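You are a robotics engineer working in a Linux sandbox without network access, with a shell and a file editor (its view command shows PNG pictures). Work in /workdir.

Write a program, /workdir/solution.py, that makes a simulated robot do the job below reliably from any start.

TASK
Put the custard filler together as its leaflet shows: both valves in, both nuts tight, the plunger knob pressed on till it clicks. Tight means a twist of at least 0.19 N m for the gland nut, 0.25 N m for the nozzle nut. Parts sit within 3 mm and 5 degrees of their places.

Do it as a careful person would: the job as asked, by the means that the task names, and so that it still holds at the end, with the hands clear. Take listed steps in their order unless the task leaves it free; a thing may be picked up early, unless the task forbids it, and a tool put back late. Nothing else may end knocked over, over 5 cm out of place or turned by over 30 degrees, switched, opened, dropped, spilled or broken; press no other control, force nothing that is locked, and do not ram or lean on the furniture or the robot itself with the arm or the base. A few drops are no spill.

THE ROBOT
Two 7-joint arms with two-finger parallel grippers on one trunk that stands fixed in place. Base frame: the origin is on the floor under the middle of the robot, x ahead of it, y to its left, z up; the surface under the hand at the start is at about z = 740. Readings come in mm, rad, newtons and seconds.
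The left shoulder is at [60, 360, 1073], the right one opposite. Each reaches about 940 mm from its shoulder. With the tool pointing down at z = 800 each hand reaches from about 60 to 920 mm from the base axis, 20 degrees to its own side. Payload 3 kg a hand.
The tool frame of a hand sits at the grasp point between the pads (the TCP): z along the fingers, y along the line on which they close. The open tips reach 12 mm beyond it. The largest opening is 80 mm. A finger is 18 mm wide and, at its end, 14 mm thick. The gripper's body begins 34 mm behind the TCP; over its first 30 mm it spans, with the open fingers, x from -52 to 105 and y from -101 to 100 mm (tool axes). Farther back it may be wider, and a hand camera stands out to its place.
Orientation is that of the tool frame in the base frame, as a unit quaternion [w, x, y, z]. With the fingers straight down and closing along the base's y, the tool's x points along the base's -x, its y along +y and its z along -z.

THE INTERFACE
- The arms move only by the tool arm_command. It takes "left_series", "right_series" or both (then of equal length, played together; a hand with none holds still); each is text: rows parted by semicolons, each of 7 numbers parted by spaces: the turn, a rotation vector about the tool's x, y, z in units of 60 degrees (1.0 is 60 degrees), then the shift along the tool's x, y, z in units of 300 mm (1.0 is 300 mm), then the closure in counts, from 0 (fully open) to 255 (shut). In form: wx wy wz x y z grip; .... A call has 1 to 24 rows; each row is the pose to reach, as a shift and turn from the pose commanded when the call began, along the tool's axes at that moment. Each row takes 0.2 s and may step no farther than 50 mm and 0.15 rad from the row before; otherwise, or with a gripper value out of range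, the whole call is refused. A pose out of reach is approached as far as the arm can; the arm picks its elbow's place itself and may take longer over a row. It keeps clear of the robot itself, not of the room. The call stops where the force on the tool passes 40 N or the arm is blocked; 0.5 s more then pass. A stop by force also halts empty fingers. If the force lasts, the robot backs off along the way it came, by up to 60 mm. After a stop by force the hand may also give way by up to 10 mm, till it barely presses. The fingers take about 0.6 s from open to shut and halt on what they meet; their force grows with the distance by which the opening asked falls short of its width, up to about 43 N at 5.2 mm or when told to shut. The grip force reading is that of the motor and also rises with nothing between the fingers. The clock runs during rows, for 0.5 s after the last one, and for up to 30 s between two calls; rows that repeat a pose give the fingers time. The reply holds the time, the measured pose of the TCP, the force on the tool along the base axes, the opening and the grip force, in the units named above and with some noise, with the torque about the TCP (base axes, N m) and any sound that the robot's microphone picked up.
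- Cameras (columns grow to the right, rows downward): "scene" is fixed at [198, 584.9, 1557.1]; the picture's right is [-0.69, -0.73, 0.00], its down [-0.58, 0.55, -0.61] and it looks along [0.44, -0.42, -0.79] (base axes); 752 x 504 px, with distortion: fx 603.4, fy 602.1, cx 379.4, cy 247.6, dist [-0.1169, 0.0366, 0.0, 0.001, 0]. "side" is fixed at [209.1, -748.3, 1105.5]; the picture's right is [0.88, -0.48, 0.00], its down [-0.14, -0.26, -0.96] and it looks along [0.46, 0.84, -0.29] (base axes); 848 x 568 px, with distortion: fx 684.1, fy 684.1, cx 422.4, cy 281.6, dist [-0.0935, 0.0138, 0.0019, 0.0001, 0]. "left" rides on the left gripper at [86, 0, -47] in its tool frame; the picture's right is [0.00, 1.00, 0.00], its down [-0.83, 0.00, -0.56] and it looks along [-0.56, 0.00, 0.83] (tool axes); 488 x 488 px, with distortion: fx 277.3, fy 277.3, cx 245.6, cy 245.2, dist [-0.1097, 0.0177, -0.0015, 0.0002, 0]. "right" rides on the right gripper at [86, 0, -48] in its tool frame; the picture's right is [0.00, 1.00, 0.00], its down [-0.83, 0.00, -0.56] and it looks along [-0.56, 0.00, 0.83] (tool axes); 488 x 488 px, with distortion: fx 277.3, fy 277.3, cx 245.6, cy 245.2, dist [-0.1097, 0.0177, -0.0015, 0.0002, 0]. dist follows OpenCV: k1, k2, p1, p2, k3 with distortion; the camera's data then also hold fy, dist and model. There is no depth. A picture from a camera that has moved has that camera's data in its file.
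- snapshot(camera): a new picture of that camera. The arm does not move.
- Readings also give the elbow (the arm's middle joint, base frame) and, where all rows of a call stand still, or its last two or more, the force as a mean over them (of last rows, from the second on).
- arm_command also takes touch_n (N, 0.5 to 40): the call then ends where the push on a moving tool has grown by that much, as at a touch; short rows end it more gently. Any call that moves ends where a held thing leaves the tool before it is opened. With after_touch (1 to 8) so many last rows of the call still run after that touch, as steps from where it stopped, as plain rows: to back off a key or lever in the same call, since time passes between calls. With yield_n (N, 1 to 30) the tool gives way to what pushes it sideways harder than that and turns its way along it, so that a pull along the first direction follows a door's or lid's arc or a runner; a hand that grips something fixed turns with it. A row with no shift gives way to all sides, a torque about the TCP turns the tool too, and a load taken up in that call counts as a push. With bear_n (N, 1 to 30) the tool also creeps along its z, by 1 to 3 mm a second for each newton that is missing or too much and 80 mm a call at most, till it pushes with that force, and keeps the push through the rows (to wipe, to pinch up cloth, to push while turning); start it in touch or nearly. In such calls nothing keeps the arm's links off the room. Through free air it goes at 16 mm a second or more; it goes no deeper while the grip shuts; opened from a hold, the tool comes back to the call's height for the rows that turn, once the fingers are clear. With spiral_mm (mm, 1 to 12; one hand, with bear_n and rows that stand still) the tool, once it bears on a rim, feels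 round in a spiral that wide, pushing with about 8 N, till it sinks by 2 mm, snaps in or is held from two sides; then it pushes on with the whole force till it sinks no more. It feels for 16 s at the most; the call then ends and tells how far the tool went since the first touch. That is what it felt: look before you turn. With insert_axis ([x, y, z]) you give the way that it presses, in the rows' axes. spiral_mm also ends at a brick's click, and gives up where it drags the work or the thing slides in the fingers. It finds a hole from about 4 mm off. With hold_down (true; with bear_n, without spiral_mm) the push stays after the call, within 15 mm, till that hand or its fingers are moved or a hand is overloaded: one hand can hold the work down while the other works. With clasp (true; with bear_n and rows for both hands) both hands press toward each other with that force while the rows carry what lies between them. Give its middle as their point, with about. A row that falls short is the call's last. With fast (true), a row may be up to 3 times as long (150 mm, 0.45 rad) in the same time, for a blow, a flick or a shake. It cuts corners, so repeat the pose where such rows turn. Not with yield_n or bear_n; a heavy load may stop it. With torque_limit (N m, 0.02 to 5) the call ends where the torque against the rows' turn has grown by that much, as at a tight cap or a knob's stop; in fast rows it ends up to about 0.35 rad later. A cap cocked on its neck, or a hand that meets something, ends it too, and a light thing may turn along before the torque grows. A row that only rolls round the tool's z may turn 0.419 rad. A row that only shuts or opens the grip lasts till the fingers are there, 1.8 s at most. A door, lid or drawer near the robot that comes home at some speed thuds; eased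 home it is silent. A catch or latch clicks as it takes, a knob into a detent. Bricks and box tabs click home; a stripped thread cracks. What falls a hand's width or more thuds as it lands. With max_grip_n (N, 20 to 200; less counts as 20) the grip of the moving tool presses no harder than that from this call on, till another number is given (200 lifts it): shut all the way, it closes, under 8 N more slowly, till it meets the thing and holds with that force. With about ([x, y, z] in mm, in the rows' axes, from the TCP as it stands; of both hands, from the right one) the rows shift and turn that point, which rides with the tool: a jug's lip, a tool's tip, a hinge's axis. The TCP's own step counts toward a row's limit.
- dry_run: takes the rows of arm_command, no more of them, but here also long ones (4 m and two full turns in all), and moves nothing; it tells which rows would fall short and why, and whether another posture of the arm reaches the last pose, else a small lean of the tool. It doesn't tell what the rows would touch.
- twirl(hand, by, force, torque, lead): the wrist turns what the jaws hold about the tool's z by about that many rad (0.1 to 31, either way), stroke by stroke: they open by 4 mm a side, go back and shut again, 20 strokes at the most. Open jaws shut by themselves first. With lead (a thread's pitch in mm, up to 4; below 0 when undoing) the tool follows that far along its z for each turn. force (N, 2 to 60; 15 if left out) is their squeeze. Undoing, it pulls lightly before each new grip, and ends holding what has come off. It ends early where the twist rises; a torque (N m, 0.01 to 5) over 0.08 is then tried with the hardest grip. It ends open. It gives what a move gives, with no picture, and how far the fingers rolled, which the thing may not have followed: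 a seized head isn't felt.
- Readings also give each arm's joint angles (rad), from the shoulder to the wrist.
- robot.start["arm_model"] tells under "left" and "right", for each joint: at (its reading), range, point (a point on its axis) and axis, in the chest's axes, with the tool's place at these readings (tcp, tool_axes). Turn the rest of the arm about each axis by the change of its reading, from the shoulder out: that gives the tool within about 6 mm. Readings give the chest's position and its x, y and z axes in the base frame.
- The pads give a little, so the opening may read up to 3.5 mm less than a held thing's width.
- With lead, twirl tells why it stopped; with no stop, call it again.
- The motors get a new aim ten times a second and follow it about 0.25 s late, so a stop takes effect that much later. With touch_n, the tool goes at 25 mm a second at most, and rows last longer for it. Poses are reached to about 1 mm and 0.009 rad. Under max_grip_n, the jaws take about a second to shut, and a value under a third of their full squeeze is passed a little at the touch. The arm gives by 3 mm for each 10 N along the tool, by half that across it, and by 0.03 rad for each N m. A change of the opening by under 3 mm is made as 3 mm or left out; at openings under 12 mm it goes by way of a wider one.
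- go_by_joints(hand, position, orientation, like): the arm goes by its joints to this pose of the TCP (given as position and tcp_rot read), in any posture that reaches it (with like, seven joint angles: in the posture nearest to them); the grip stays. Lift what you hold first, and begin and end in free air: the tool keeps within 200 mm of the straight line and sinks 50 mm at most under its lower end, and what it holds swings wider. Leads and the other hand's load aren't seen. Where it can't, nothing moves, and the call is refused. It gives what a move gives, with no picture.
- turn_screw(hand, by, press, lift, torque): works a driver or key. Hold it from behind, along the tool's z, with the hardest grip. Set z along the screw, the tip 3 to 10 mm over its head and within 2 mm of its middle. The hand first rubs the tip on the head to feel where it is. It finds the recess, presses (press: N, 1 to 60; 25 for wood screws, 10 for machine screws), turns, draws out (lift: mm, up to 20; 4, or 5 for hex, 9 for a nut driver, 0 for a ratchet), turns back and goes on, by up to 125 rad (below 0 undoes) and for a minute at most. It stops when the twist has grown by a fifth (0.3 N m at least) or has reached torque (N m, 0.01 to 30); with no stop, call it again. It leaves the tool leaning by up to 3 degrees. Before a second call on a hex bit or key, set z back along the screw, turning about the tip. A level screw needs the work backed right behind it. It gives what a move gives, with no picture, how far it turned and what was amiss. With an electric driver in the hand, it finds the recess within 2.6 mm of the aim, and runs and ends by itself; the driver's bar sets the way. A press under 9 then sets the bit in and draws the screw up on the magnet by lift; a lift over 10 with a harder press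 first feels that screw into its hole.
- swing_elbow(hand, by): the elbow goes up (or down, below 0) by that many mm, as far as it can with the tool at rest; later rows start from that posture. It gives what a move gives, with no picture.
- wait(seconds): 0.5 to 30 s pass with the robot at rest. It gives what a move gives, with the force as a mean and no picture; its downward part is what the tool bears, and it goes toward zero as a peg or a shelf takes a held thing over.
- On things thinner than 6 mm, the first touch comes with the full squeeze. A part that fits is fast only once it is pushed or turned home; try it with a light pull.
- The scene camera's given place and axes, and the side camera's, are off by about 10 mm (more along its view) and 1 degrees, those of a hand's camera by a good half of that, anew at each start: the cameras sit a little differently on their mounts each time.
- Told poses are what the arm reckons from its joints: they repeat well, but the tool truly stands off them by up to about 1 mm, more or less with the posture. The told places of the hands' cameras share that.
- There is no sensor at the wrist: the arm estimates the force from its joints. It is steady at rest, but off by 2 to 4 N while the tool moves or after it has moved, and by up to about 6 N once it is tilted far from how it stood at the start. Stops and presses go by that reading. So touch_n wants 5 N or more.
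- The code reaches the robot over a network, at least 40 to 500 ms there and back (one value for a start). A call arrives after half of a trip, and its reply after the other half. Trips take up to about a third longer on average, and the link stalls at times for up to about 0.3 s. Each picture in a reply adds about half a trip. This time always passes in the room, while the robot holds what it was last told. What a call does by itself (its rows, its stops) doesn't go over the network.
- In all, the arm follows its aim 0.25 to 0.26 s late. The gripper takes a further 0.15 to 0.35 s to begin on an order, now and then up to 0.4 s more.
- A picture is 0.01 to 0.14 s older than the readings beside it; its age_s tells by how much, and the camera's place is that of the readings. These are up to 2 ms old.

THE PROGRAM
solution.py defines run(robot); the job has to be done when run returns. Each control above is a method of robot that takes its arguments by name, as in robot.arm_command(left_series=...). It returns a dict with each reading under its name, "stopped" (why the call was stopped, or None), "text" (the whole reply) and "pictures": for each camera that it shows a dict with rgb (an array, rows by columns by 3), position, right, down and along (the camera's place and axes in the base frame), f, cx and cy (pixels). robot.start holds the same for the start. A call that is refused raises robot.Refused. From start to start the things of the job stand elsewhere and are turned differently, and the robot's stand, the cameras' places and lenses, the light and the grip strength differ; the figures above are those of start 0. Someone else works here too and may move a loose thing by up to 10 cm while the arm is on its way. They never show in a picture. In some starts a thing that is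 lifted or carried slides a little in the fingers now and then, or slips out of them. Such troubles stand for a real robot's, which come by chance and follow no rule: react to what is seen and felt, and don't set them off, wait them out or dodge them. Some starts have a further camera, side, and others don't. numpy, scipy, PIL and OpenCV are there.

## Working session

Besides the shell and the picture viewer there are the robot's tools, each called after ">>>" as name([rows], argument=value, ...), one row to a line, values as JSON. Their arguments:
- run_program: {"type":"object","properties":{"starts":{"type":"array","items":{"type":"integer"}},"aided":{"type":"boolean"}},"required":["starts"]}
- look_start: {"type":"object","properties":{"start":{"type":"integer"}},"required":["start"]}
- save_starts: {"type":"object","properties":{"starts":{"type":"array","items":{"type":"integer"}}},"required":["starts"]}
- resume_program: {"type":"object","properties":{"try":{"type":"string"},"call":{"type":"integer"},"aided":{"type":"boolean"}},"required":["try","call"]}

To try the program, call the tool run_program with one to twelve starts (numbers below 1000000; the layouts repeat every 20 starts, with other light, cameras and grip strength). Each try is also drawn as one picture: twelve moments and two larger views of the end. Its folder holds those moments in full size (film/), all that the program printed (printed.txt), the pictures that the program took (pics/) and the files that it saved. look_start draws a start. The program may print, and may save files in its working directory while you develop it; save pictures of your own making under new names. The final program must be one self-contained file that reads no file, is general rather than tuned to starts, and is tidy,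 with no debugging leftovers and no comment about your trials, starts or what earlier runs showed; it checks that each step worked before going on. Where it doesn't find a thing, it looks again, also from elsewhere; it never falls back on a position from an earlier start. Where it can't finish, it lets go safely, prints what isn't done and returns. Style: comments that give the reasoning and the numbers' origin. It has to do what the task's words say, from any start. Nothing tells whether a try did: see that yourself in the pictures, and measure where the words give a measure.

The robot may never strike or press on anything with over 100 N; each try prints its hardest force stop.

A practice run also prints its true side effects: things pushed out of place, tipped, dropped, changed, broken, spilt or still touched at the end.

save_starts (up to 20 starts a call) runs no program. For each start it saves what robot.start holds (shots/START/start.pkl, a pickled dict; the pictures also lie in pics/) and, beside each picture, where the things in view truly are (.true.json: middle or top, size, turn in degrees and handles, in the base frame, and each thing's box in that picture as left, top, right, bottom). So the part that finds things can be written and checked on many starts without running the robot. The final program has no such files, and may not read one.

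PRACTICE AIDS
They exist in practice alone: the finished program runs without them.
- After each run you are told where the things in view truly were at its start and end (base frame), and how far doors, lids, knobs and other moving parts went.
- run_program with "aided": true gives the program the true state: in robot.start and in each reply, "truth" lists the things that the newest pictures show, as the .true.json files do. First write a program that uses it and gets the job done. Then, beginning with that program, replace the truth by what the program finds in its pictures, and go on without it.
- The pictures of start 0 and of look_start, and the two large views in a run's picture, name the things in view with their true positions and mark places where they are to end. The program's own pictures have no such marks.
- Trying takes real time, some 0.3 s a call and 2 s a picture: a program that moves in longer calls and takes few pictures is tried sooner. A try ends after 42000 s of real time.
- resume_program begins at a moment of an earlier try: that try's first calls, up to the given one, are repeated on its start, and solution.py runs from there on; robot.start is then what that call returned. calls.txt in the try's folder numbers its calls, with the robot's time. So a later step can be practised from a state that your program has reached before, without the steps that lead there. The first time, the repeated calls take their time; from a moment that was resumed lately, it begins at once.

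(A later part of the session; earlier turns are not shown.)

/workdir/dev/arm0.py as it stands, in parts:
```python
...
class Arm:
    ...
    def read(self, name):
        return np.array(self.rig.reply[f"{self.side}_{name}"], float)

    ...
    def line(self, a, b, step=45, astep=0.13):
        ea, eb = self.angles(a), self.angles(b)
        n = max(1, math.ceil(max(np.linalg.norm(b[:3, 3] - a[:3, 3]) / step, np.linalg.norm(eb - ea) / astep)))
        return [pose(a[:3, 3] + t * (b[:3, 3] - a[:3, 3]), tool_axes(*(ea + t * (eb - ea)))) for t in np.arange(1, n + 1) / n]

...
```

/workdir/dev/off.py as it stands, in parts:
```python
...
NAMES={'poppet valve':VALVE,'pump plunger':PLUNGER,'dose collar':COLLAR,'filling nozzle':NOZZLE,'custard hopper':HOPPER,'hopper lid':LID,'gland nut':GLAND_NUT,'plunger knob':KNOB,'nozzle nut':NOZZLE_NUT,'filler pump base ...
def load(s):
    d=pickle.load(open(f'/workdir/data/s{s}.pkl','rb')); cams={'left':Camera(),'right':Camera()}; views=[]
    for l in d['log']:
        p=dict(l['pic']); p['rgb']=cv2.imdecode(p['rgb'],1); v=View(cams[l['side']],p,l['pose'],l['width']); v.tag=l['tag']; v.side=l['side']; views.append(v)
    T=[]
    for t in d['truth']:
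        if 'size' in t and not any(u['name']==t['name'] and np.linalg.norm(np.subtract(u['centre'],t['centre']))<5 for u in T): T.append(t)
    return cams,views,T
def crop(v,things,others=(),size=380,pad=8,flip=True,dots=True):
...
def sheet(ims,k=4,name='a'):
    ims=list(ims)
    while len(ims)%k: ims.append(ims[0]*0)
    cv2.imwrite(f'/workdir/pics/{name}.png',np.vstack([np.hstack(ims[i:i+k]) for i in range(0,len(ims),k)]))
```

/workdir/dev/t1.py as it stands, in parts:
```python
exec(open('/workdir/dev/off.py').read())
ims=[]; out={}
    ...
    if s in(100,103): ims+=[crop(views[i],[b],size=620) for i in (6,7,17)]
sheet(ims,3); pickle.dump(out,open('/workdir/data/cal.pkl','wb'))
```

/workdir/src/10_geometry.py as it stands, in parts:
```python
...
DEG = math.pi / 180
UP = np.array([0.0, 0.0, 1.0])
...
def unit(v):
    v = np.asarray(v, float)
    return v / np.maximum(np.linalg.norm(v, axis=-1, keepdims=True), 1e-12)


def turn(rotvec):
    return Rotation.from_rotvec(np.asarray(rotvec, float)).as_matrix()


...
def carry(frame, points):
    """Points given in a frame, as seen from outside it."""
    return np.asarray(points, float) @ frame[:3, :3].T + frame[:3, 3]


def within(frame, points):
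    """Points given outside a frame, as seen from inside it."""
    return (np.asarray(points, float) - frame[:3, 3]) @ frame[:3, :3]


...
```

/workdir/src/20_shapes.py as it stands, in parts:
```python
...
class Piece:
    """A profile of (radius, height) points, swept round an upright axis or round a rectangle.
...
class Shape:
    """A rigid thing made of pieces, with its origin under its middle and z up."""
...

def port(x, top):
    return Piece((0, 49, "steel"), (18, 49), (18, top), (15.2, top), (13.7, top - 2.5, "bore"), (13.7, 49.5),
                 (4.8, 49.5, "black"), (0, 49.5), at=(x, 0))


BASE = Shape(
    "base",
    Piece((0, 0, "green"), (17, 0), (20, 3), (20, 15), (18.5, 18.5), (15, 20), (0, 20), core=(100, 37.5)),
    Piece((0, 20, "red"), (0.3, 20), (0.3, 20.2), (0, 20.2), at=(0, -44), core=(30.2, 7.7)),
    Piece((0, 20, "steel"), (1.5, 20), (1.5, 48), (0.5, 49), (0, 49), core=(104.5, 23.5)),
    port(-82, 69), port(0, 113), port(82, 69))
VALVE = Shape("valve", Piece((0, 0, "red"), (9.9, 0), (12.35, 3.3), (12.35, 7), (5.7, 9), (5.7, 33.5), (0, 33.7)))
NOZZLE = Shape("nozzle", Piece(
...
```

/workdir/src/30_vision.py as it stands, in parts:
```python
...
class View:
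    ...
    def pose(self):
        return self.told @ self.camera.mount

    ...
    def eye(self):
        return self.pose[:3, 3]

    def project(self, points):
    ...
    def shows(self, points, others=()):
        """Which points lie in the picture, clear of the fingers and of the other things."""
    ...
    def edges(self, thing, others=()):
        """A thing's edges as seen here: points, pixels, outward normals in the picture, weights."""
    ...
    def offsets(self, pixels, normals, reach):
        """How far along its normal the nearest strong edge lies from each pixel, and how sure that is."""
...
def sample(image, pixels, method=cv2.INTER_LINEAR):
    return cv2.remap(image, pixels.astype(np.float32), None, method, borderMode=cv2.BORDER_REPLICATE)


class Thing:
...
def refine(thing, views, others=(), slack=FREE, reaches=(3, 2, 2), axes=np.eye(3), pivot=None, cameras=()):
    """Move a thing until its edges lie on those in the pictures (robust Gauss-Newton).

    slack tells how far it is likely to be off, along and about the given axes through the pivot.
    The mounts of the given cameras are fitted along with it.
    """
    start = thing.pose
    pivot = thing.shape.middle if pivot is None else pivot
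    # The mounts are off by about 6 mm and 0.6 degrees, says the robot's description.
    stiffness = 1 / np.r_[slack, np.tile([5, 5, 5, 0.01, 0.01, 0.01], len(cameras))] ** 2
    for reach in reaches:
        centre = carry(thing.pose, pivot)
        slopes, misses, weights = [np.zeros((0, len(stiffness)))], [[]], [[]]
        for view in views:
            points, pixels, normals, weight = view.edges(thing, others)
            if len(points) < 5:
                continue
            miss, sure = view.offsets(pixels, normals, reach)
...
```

View /workdir/pics/a.png

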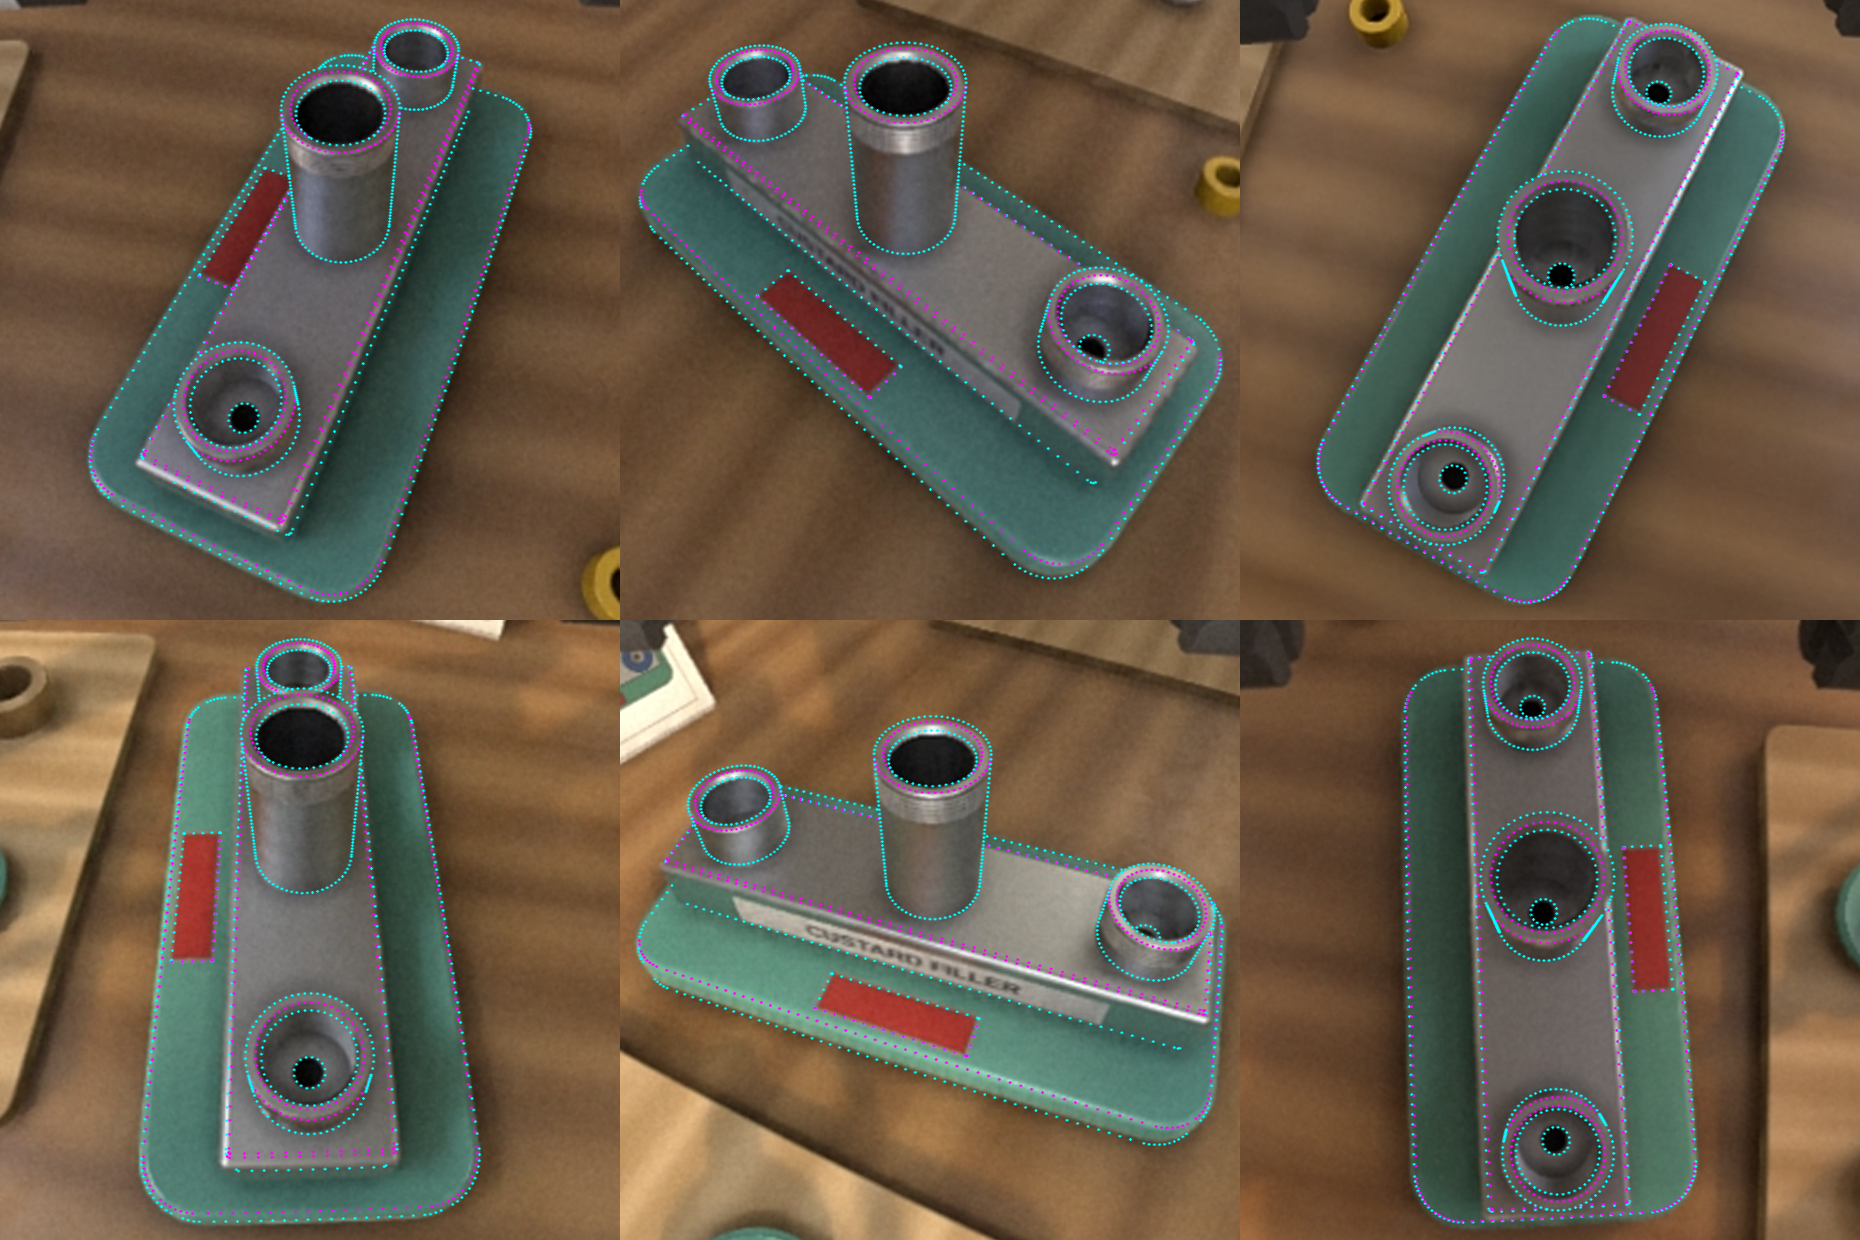

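```bash
cd /workdir; sed -i 's/np.tile(\[5, 5, 5, 0.01, 0.01, 0.01\], len(cameras))/np.tile([5, 5, 10, 0.01, 0.01, 0.01], len(cameras))/' src/30_vision.py; cat > dev/dims.py <<'E'
exec(open('/workdir/dev/off.py').read())
def flat(S): return np.concatenate([np.r_[p.profile.ravel(),p.at[:2],p.core[:2]] for p in S.pieces])
def rows_for(thing,v,reach,others=()):
    """edge points with their derivative by the flat geometry vector"""
    S=thing.shape; pts,px,n,w=v.edges(thing,others)
    if len(pts)<10: return None
    miss,sure=v.offsets(px,n,reach)
    pull=((v.project(pts[:,None]+0.1*np.eye(3))-px[:,None])*n[:,None]).sum(2)*10
    L=within(thing.pose,pts); pl=pull@thing.pose[:3,:3]; best=np.full(len(L),1e9); J=np.zeros((len(L),len(flat(S)))); k0=0; tag=np.zeros((len(L),2))
    for ip,p in enumerate(S.pieces):
        q=L-p.at; c=np.clip(q,-p.core,p.core); d=(q-c)[:,:2]; r=np.linalg.norm(d,axis=1); out=unit(d); rz=np.c_[r,q[:,2]]
        a=p.profile[:-1]; st=np.diff(p.profile,axis=0); t=np.clip(((rz[:,None]-a)*st).sum(2)/(st*st).sum(1),0,1)
        dist=np.linalg.norm(rz[:,None]-a-t[...,None]*st,axis=2); k=dist.argmin(1); i=np.arange(len(k)); t=t[i,k]; dist=dist[i,k]; m=dist<best-1e-6; best[m]=dist[m]
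        Jp=np.zeros((len(L),J.shape[1])); gr=(pl[:,:2]*out).sum(1)
        for kk,ww in ((k,1-t),(k+1,t)): Jp[i,k0+2*kk]+=gr*ww; Jp[i,k0+2*kk+1]+=pl[:,2]*ww
        e=k0+p.profile.size; Jp[:,e:e+2]=pl[:,:2]; Jp[:,e+2:e+4]=pl[:,:2]*np.sign(q[:,:2]); J[m]=Jp[m]; k0=e+4
        tag[m]=np.c_[np.full(len(k),ip),np.where((t>1e-3)&(t<1-1e-3),k+.5,np.round(k+t))][m]
    return pts,pull,miss,w*sure,J,tag,sure
def fitdims(build,par,groups,slack,iters=4,reach=2,prior=2.,mounts=True):
    keys=list(par); p0=dict(par)
    for it in range(iters):
        S=build(par); G=np.array([(flat(build({**par,k:par[k]+1e-3}))-flat(S))*1e3 for k in keys]).T
        H=np.eye(len(keys))/prior**2; b=-np.array([par[k]-p0[k] for k in keys])/prior**2; stats={}
        for g in groups:
            th=g['thing']; th.shape=S; cams=g.get('cams',[]) if mounts else []; sl=g.get('slack',slack); ax=g.get('axes',np.eye(3))
            if 'z' in g: th.pose[2,3]=g['z']
            refine(th,g['views'],g.get('others',()),slack=sl,reaches=(3,2),cameras=cams,axes=ax)
            A=[];B=[];r=[];W=[]
            for v in g['views']:
                o=rows_for(th,v,reach,g.get('others',()))
                if o is None: continue
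                pts,pull,miss,w,J,tag,sure=o; a=np.zeros((len(pts),6+6*len(cams))); a[:,:6]=np.c_[pull@ax,np.cross(pts-th.middle,pull)@ax]
                if v.camera in cams: k=6+6*cams.index(v.camera); own=v.pose[:3,:3]; a[:,k:k+6]=-np.c_[pull@own,np.cross(pts-v.eye,pull)@own]
                A.append(a);B.append(J@G);r.append(miss);W.append(w/(1+(miss/.7)**2))
                for t in set(map(tuple,tag)): m=(tag==t).all(1); stats.setdefault(t,[]).append(np.c_[miss[m],sure[m]])
            if not A: continue
            A,B,r,W=np.vstack(A),np.vstack(B),np.concatenate(r),np.concatenate(W)
            AA=(A.T*W)@A+np.diag(1/np.r_[sl,np.tile([5,5,10,.01,.01,.01],len(cams))]**2); AB=(A.T*W)@B; K=np.linalg.solve(AA,AB)
            H+=(B.T*W)@B-AB.T@K; b+=B.T@(W*r)-K.T@(A.T@(W*r))
        d=np.linalg.solve(H,b)*1.4
        for k,x in zip(keys,d): par[k]+=x
    print(S.name,{k:round(float(v),2) for k,v in par.items()})
    for t in sorted(stats):
        s=np.vstack(stats[t]); g=s[:,1]>.3
        if len(s)>60 and g.any(): print('  ',int(t[0]),t[1],len(s),'sure %.2f bias %.2f mad %.2f'%(s[:,1].mean(),np.median(s[g,0]),np.median(np.abs(s[g,0]-np.median(s[g,0])))))
    return par
E
cat > dev/t2.py <<'E'
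exec(open('/workdir/dev/dims.py').read())
def build(p):
    def port(x,top): return Piece((0,p['blk'],"steel"),(p['ro'],p['blk']),(p['ro'],top),(p['rm'],top),(p['ri'],top-p['cd'],"bore"),(p['ri'],p['fl']),(p['rh'],p['fl'],"black"),(0,p['fl']),at=(x,0))
    R=p['R']
    return Shape("base",Piece((0,0,"green"),(R-p['c0'],0),(R,p['z1']),(R,p['z2']),(R-1.2,p['top']-1.2),(R-4,p['top']),(0,p['top']),core=(p['a']-R,p['b']-R)),
      Piece((0,p['top'],"red"),(0.3,p['top']),(0.3,p['top']+.1),(0,p['top']+.1),at=(p['lx'],p['ly']),core=(p['la'],p['lb'])),
      Piece((0,p['top'],"steel"),(1,p['top']),(1,p['blk']-.3),(0,p['blk']),core=(p['ba']-1,p['bb']-1)),
      port(-82,p['t0']),port(0,p['t1']),port(82,p['t2']))
par=dict(blk=49,ro=18,rm=15.2,ri=13.7,cd=2.5,fl=49.5,rh=4.8,R=20,c0=2,z1=3,z2=16,top=20,a=120,b=57.5,lx=0,ly=-44,la=30.2,lb=7.7,ba=108,bb=25,t0=69,t1=113,t2=69)
cal=pickle.load(open('/workdir/data/cal.pkl','rb')); groups=[]
for s in range(100,120):
    cams,views,T=load(s)
    for c,m in zip(cams.values(),cal[s][0]): c.mount=m
    groups.append(dict(thing=Thing(BASE,cal[s][1]),views=[v for v in views if v.tag=='base' or views.index(v)%9 in(3,4)],cams=list(cams.values()),z=740))
fitdims(build,par,groups,(20,20,.02,.001,.001,1),iters=6)
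sheet([crop(groups[g]['views'][i],[groups[g]['thing']],size=620,pad=0) for g in(0,3) for i in (2,3,9)],3)
E
python dev/t2.py; python -c "
import pickle
for t in pickle.load(open('/workdir/data/s100.pkl','rb'))['truth']: print(t['name'],t.get('size'))"
```

```text
base {'blk': 48.37, 'ro': 17.94, 'rm': 14.45, 'ri': 14.41, 'cd': 3.56, 'fl': 48.5, 'rh': 4.28, 'R': 21.36, 'c0': 4.89, 'z1': 9.82, 'z2': 16.48, 'top': 21.09, 'a': 121.88, 'b': 58.44, 'lx': 0.02, 'ly': -43.92, 'la': 29.19, 'lb': 7.48, 'ba': 108.19, 'bb': 26.19, 't0': 70.06, 't1': 113.19, 't2': 70.05}
   0 1.0 466 sure 1.00 bias -0.02 mad 0.14
   0 2.0 8960 sure 0.99 bias -0.10 mad 0.33
   0 3.0 12586 sure 1.00 bias -0.04 mad 0.30
   0 4.0 33835 sure 0.96 bias 0.22 mad 0.42
   0 5.5 3868 sure 0.81 bias -0.10 mad 0.36
   0 6.0 9046 sure 0.81 bias -0.23 mad 0.46
   1 2.0 7820 sure 1.00 bias -0.01 mad 0.28
   2 2.0 22644 sure 0.97 bias 0.34 mad 0.56
   2 3.0 15090 sure 0.78 bias -0.02 mad 0.34
   3 1.5 3877 sure 0.89 bias -0.08 mad 0.44
   3 2.0 11799 sure 0.91 bias 0.06 mad 0.42
   3 3.0 9446 sure 0.96 bias -0.03 mad 0.47
   3 4.0 5262 sure 0.97 bias -0.22 mad 0.50
   3 6.0 1914 sure 1.00 bias -0.06 mad 0.31
   4 1.5 12505 sure 0.85 bias -0.04 mad 0.44
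   4 2.0 11602 sure 0.88 bias 0.07 mad 0.41
   4 3.0 9280 sure 0.94 bias 0.21 mad 0.53
   4 4.0 5244 sure 0.99 bias 0.18 mad 0.49
   4 6.0 764 sure 0.99 bias -0.07 mad 0.34
   5 1.5 3787 sure 0.91 bias -0.06 mad 0.49
   5 2.0 11492 sure 0.92 bias 0.05 mad 0.41
   5 3.0 9234 sure 0.96 bias 0.00 mad 0.48
   5 4.0 5108 sure 0.96 bias -0.19 mad 0.48
   5 6.0 1837 sure 1.00 bias -0.07 mad 0.31
filler pump base [244.0, 116.0, 113.0]
poppet valve [25.0, 25.0, 34.0]
poppet valve [25.0, 25.0, 34.0]
pump plunger [26.0, 26.0, 100.0]
dose collar [25.0, 25.0, 15.0]
filling nozzle [35.0, 35.0, 78.0]
custard hopper [58.0, 58.0, 132.0]
hopper lid [59.0, 59.0, 29.0]
gland nut [48.0, 48.0, 17.0]
plunger knob [44.0, 44.0, 33.0]
nozzle nut [48.0, 48.0, 17.0]
hopper board [280.0, 280.0, 30.0]
nozzle board [280.0, 280.0, 15.0]
checked napkin None
filler leaflet [420.0, 193.0, 265.0]
```

View /workdir/pics/a.png

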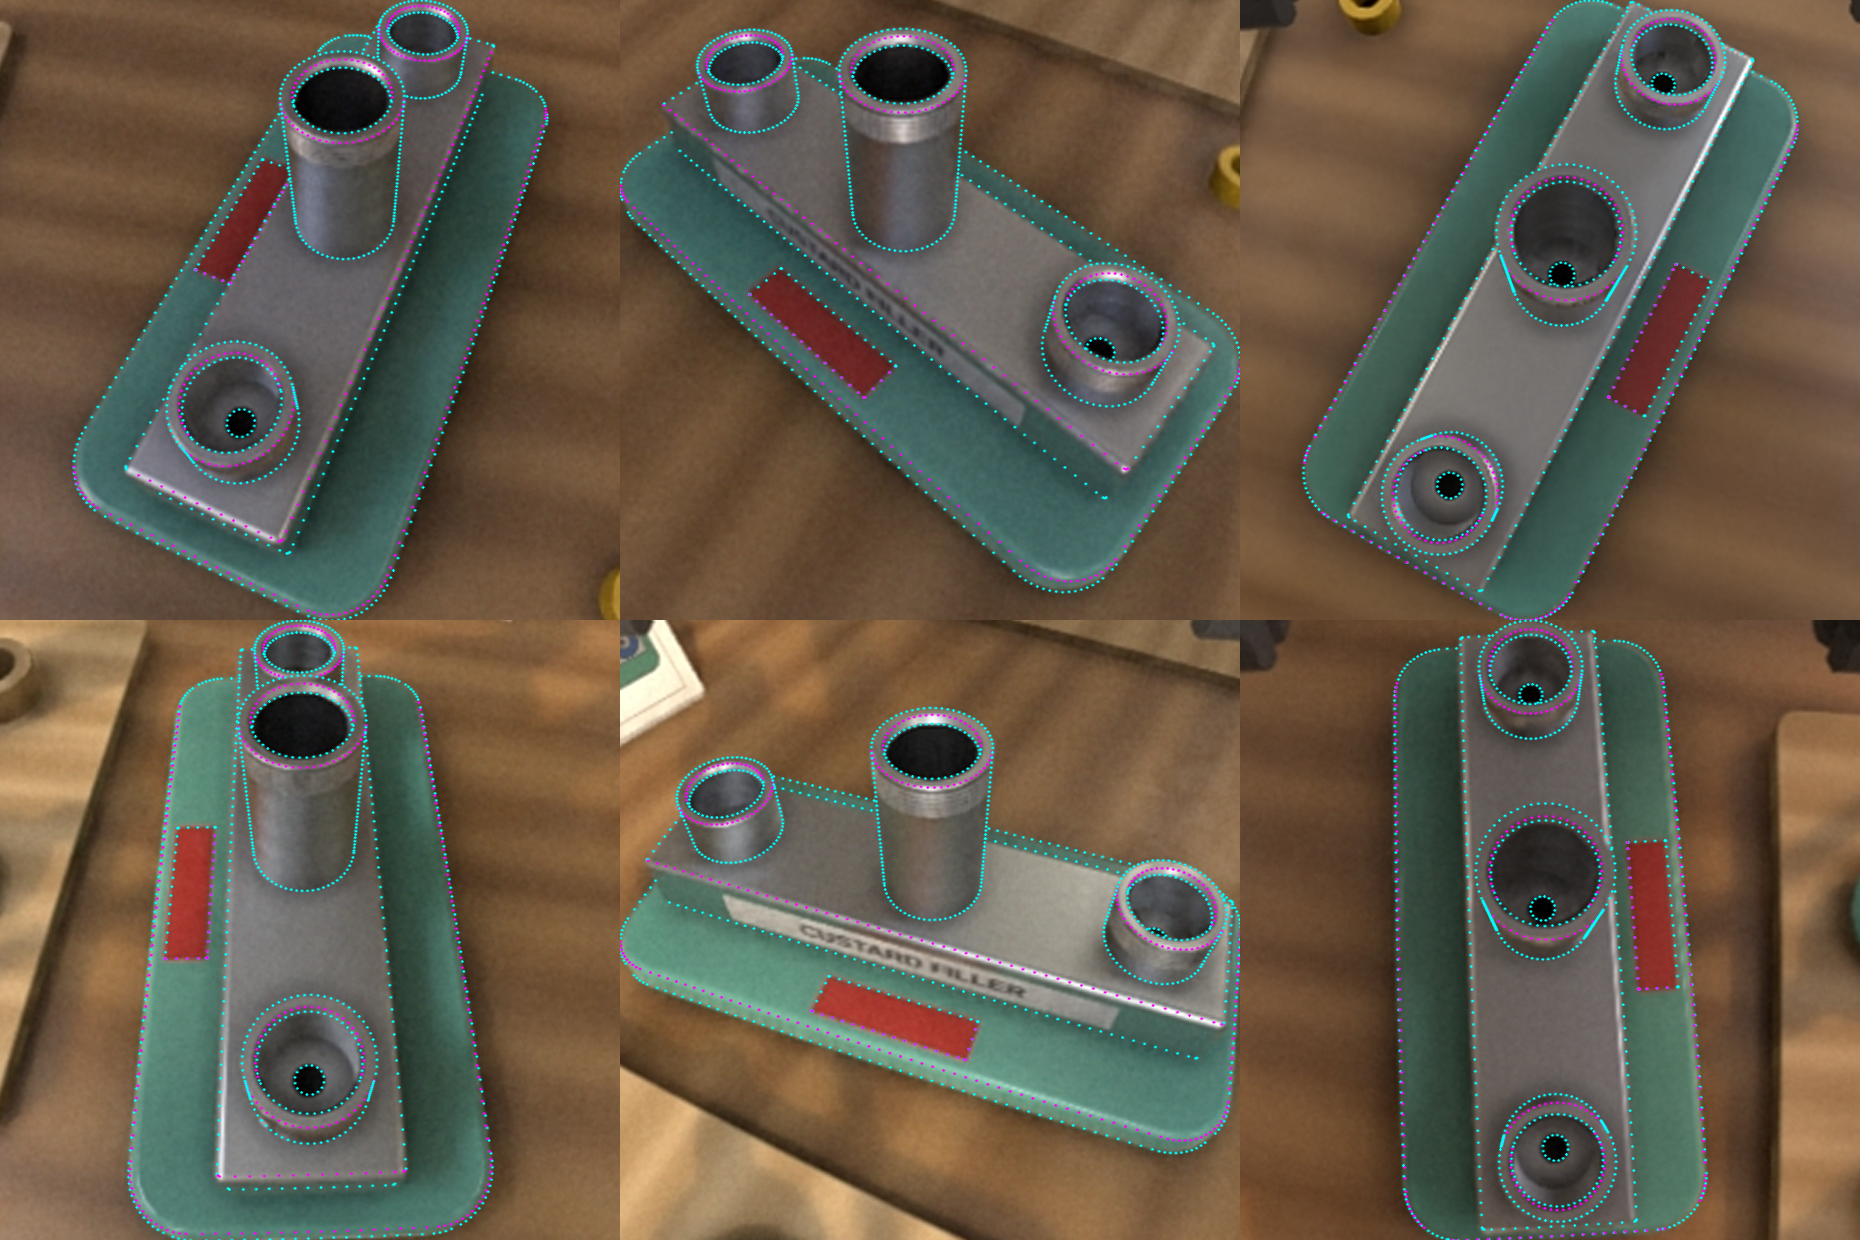

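```bash
cd /workdir; python - <<'E'
s=open('src/20_shapes.py').read()
a=s.index('def port(x, top)'); b=s.index('VALVE =')
s=s[:a]+'''def port(x, top):
    return Piece((0, 48.3, "steel"), (18, 48.3), (18, top), (14.8, top), (14.0, top - 3.5, "bore"), (13.7, 48.5),
                 (4.4, 48.5, "black"), (0, 48.5), at=(x, 0))


BASE = Shape(
    "base",
    Piece((0, 0, "green"), (16.5, 0), (21.4, 9.8), (21.4, 16.5), (20.2, 19.9), (17.4, 21), (0, 21), core=(100.5, 37)),
    Piece((0, 21, "red"), (0.3, 21), (0.3, 21.1), (0, 21.1), at=(0, -44), core=(29.2, 7.5)),
    Piece((0, 21, "steel"), (1, 21), (1, 48), (0, 48.3), core=(107.2, 25.2)),
    port(-82, 70), port(0, 113), port(82, 70))
'''+s[b:]
open('src/20_shapes.py','w').write(s)
E
cat > dev/t3.py <<'E'
exec(open('/workdir/dev/off.py').read())
cal=pickle.load(open('/workdir/data/cal.pkl','rb')); C=[]; out={}; dev=[]
for s in range(100,120):
    cams,views,T=load(s)
    for c,m in zip(cams.values(),cal[s][0]): c.mount=m
    b=Thing(BASE,cal[s][1]); refine(b,views,slack=(20,20,3,.002,.002,1),reaches=(4,3,2,2),cameras=list(cams.values()))
    out[s]=([c.mount for c in cams.values()],b.pose)
    d=[]
    for v in views:
        if v.tag=='base':
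            c=Thing(BASE,b.pose.copy()); refine(c,[v],slack=(3,3,3,.005,.005,.02)); d.append(c.middle-b.middle)
    dev+=d; print(s,'z',round(b.pose[2,3],2),'per-view max',np.abs(d).max(0))
    things=[b]+[Thing(NAMES[t['name']],pose(t['centre'][:2]+[t['foot_top_z'][0]])) for t in T if t['name'] in NAMES and t['tilt']==0 and 'base' not in t['name']]
    for side in cams:
        vs=[v for v in views if v.side==side]
        # wood reference
        g=np.mgrid[450:900:10,-500:500:10].reshape(2,-1).T; P=np.c_[g,np.full(len(g),740)]; W=[]
        for v in vs:
            m=v.shows(P); W.append(sample(v.image,v.project(P[m])[None])[0])
        W=np.vstack(W); l=np.log(W+4); ch=np.c_[l[:,0]-l[:,1],l[:,2]-l[:,1]]; ok=(ch[:,0]>.1)&(ch[:,1]<-.2); ref=np.median(l[ok],0)
        C.append(('ref',s,side,ref[None],ref))
        C.append(('wood',s,side,l[ok][::40],ref))
        for t in things:
            for v in vs:
                X=carry(t.pose,t.shape.skin[:,:3]+.3*t.shape.skin[:,3:]); N=t.shape.skin[:,3:]@t.pose[:3,:3].T
                m=((unit(v.eye-X)*N).sum(1)>.6); m[m]=v.shows(X[m],things)
                if m.sum()<5: continue
                col=np.log(sample(v.image,v.project(X[m])[None])[0]+4); pa=t.shape.paints[m]
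                for p in set(pa):
                    c=col[pa==p]; C.append((p+' '+t.shape.name,s,side,c[::max(1,len(c)//6)],ref))
print('per-view sd',np.std(dev,0))
pickle.dump(out,open('/workdir/data/cal.pkl','wb')); pickle.dump(C,open('/workdir/data/col.pkl','wb'))
for n in sorted({c[0] for c in C}):
    l=np.vstack([c[3]-(c[4] if n!='ref' else 0) for c in C if c[0]==n]); f=np.c_[l[:,0]-l[:,1],l[:,2]-l[:,1],l.mean(1)]
    print(n.ljust(18),len(l),*[np.percentile(f[:,k],[3,25,50,75,97]) for k in range(3)])
E
python dev/t3.py
```

```text
100 z 740.16 per-view max [0.43 0.24 0.4 ]
101 z 740.54 per-view max [0.17 0.2  0.39]
102 z 740.22 per-view max [0.14 0.18 0.31]
103 z 739.98 per-view max [0.5  0.33 0.33]
104 z 740.59 per-view max [1.12 0.46 0.81]
105 z 739.37 per-view max [0.62 0.36 1.04]
106 z 740.12 per-view max [0.59 0.22 0.41]
107 z 741.03 per-view max [1.12 1.39 1.22]
108 z 740.29 per-view max [1.18 0.6  0.43]
109 z 739.99 per-view max [0.28 0.32 0.3 ]
110 z 740.35 per-view max [0.52 0.55 0.62]
111 z 739.35 per-view max [0.26 1.57 0.53]
112 z 740.58 per-view max [0.63 0.19 0.53]
113 z 740.57 per-view max [0.26 0.79 0.51]
114 z 740.83 per-view max [0.35 0.34 0.48]
115 z 740.44 per-view max [0.23 0.19 0.3 ]
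116 z 740.29 per-view max [0.58 0.26 0.49]
117 z 740.54 per-view max [0.52 0.34 0.54]
118 z 740.96 per-view max [0.34 0.47 0.38]
119 z 740.33 per-view max [0.39 0.17 0.45]
per-view sd [0.37 0.37 0.31]
black base         1315 [-0.37 -0.27 -0.23 -0.19 -0.09] [0.19 0.28 0.32 0.37 0.47] [-2.78 -2.42 -2.12 -1.24 -0.05]
black gland nut    957 [-0.31 -0.27 -0.24 -0.15  0.02] [-0.01  0.27  0.36  0.41  0.45] [-1.72 -0.8  -0.61 -0.36  0.21]
black plunger      309 [-0.24 -0.18 -0.16 -0.13 -0.08] [0.08 0.14 0.18 0.24 0.33] [-0.94 -0.69 -0.52 -0.35 -0.04]
blue nozzle nut    920 [-0.75 -0.65 -0.57 -0.47 -0.25] [0.47 0.66 0.73 0.77 0.83] [-1.11 -0.33 -0.1  -0.01  0.17]
bore base          2002 [-0.3  -0.27 -0.25 -0.23 -0.19] [0.27 0.32 0.35 0.38 0.44] [-1.82 -0.71 -0.47 -0.29  0.06]
bore hopper        700 [-0.28 -0.25 -0.22 -0.2  -0.12] [0.16 0.23 0.27 0.31 0.36] [-1.72 -1.01 -0.15  0.15  0.47]
green base         2354 [-0.74 -0.68 -0.63 -0.55 -0.1 ] [0.13 0.21 0.24 0.27 0.32] [-0.59 -0.23 -0.09  0.03  0.3 ]
green lid          998 [-0.75 -0.69 -0.63 -0.54 -0.3 ] [0.1  0.22 0.26 0.3  0.37] [-0.65 -0.06  0.12  0.25  0.55]
red base           2024 [-0.35 -0.21 -0.07  0.05  0.23] [0.17 0.22 0.25 0.28 0.35] [-0.64 -0.33 -0.2  -0.08  0.16]
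red knob           1006 [0.28 0.6  0.7  0.76 0.88] [-0.14  0.1   0.15  0.2   0.32] [-1.23 -0.46 -0.26 -0.14  0.2 ]
red valve          2565 [0.21 0.46 0.6  0.7  0.91] [-0.12  0.09  0.16  0.22  0.37] [-1.04 -0.54 -0.33 -0.17  0.15]
ref                40 [0.21 0.25 0.28 0.31 0.35] [-0.4  -0.37 -0.35 -0.32 -0.3 ] [4.22 4.36 4.4  4.49 4.58]
steel base         2266 [-0.58 -0.29 -0.25 -0.22 -0.12] [0.16 0.26 0.3  0.34 0.4 ] [-0.56 -0.08  0.09  0.29  0.67]
steel nozzle       1448 [-0.25 -0.2  -0.15 -0.09 -0.02] [0.01 0.12 0.22 0.28 0.36] [-0.57 -0.2  -0.09  0.06  0.58]
steel plunger      1053 [-0.29 -0.23 -0.18 -0.09  0.  ] [-0.03  0.11  0.24  0.31  0.41] [-0.45 -0.21  0.02  0.26  0.96]
white hopper       1077 [-0.26 -0.23 -0.2  -0.16 -0.11] [0.09 0.18 0.24 0.3  0.34] [-0.53  0.05  0.31  0.56  0.72]
white plunger      1203 [-0.27 -0.25 -0.22 -0.19 -0.12] [0.15 0.25 0.29 0.32 0.35] [-0.58  0.05  0.26  0.41  0.59]
wood               15752 [-0.11 -0.05 -0.    0.02  0.06] [-0.09 -0.03  0.01  0.05  0.13] [-0.49 -0.13 -0.    0.15  0.4 ]
yellow collar      1165 [-0.06 -0.03 -0.02  0.    0.12] [-1.47 -0.81 -0.58 -0.44 -0.18] [-1.3  -0.29  0.04  0.15  0.31]
```

```bash
cd /workdir; cat > dev/t4.py <<'E'
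exec(open('/workdir/dev/off.py').read())
cal=pickle.load(open('/workdir/data/cal.pkl','rb'))
def loadc(s):
    cams,views,T=load(s)
    for c,m in zip(cams.values(),cal[s][0]): c.mount=m
    return cams,views,T
def rect(v,org,u,w,U,W,k,mask=True):
    a,b=np.meshgrid(np.arange(U[0],U[1],1/k),np.arange(W[1],W[0],-1/k)); X=org+a[...,None]*u+b[...,None]*w
    im=cv2.remap(v.rgb,v.project(X).astype(np.float32),None,cv2.INTER_CUBIC)[:,:,::-1].copy()
    for g in range(-300,301,10):
        if U[0]<g<U[1]: x=int((g-U[0])*k); cv2.line(im,(x,0),(x,8 if g%50 else im.shape[0]),(255,255,0),1)
        if W[0]<g<W[1]: y=int((W[1]-g)*k); cv2.line(im,(0,y),(8 if g%50 else im.shape[1],y),(255,255,0),1)
    return im
if __name__=='__main__':
    cams,views,T=loadc(102); ims=[]
    for name,vi,z in (('hopper board',2,770),('hopper board',3,770),('nozzle board',11,755)):
        t=[t for t in T if t['name']==name][0]; R=turn(UP*t['yaw']*DEG)
        ims.append(rect(views[vi],np.r_[t['centre'][:2],z],R[:,0],R[:,1],(-155,155),(-155,155),2))
    t=[t for t in T if 'leaflet' in t['name']][0]; R=turn(UP*t['yaw']*DEG); print(t)
    for vi in (1,3,5): ims.append(rect(views[vi],np.r_[t['centre'][:2],742],R[:,0],R[:,1],(-310,310),(-310,310),1))
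    sheet(ims,3)
E
python dev/t4.py
```

```text
{'name': 'filler leaflet', 'centre': [870.0, 173.0, 873.0], 'size': [420.0, 193.0, 265.0], 'yaw': -84.0, 'tilt': 0, 'foot_top_z': [740.0, 1005.0]}
```

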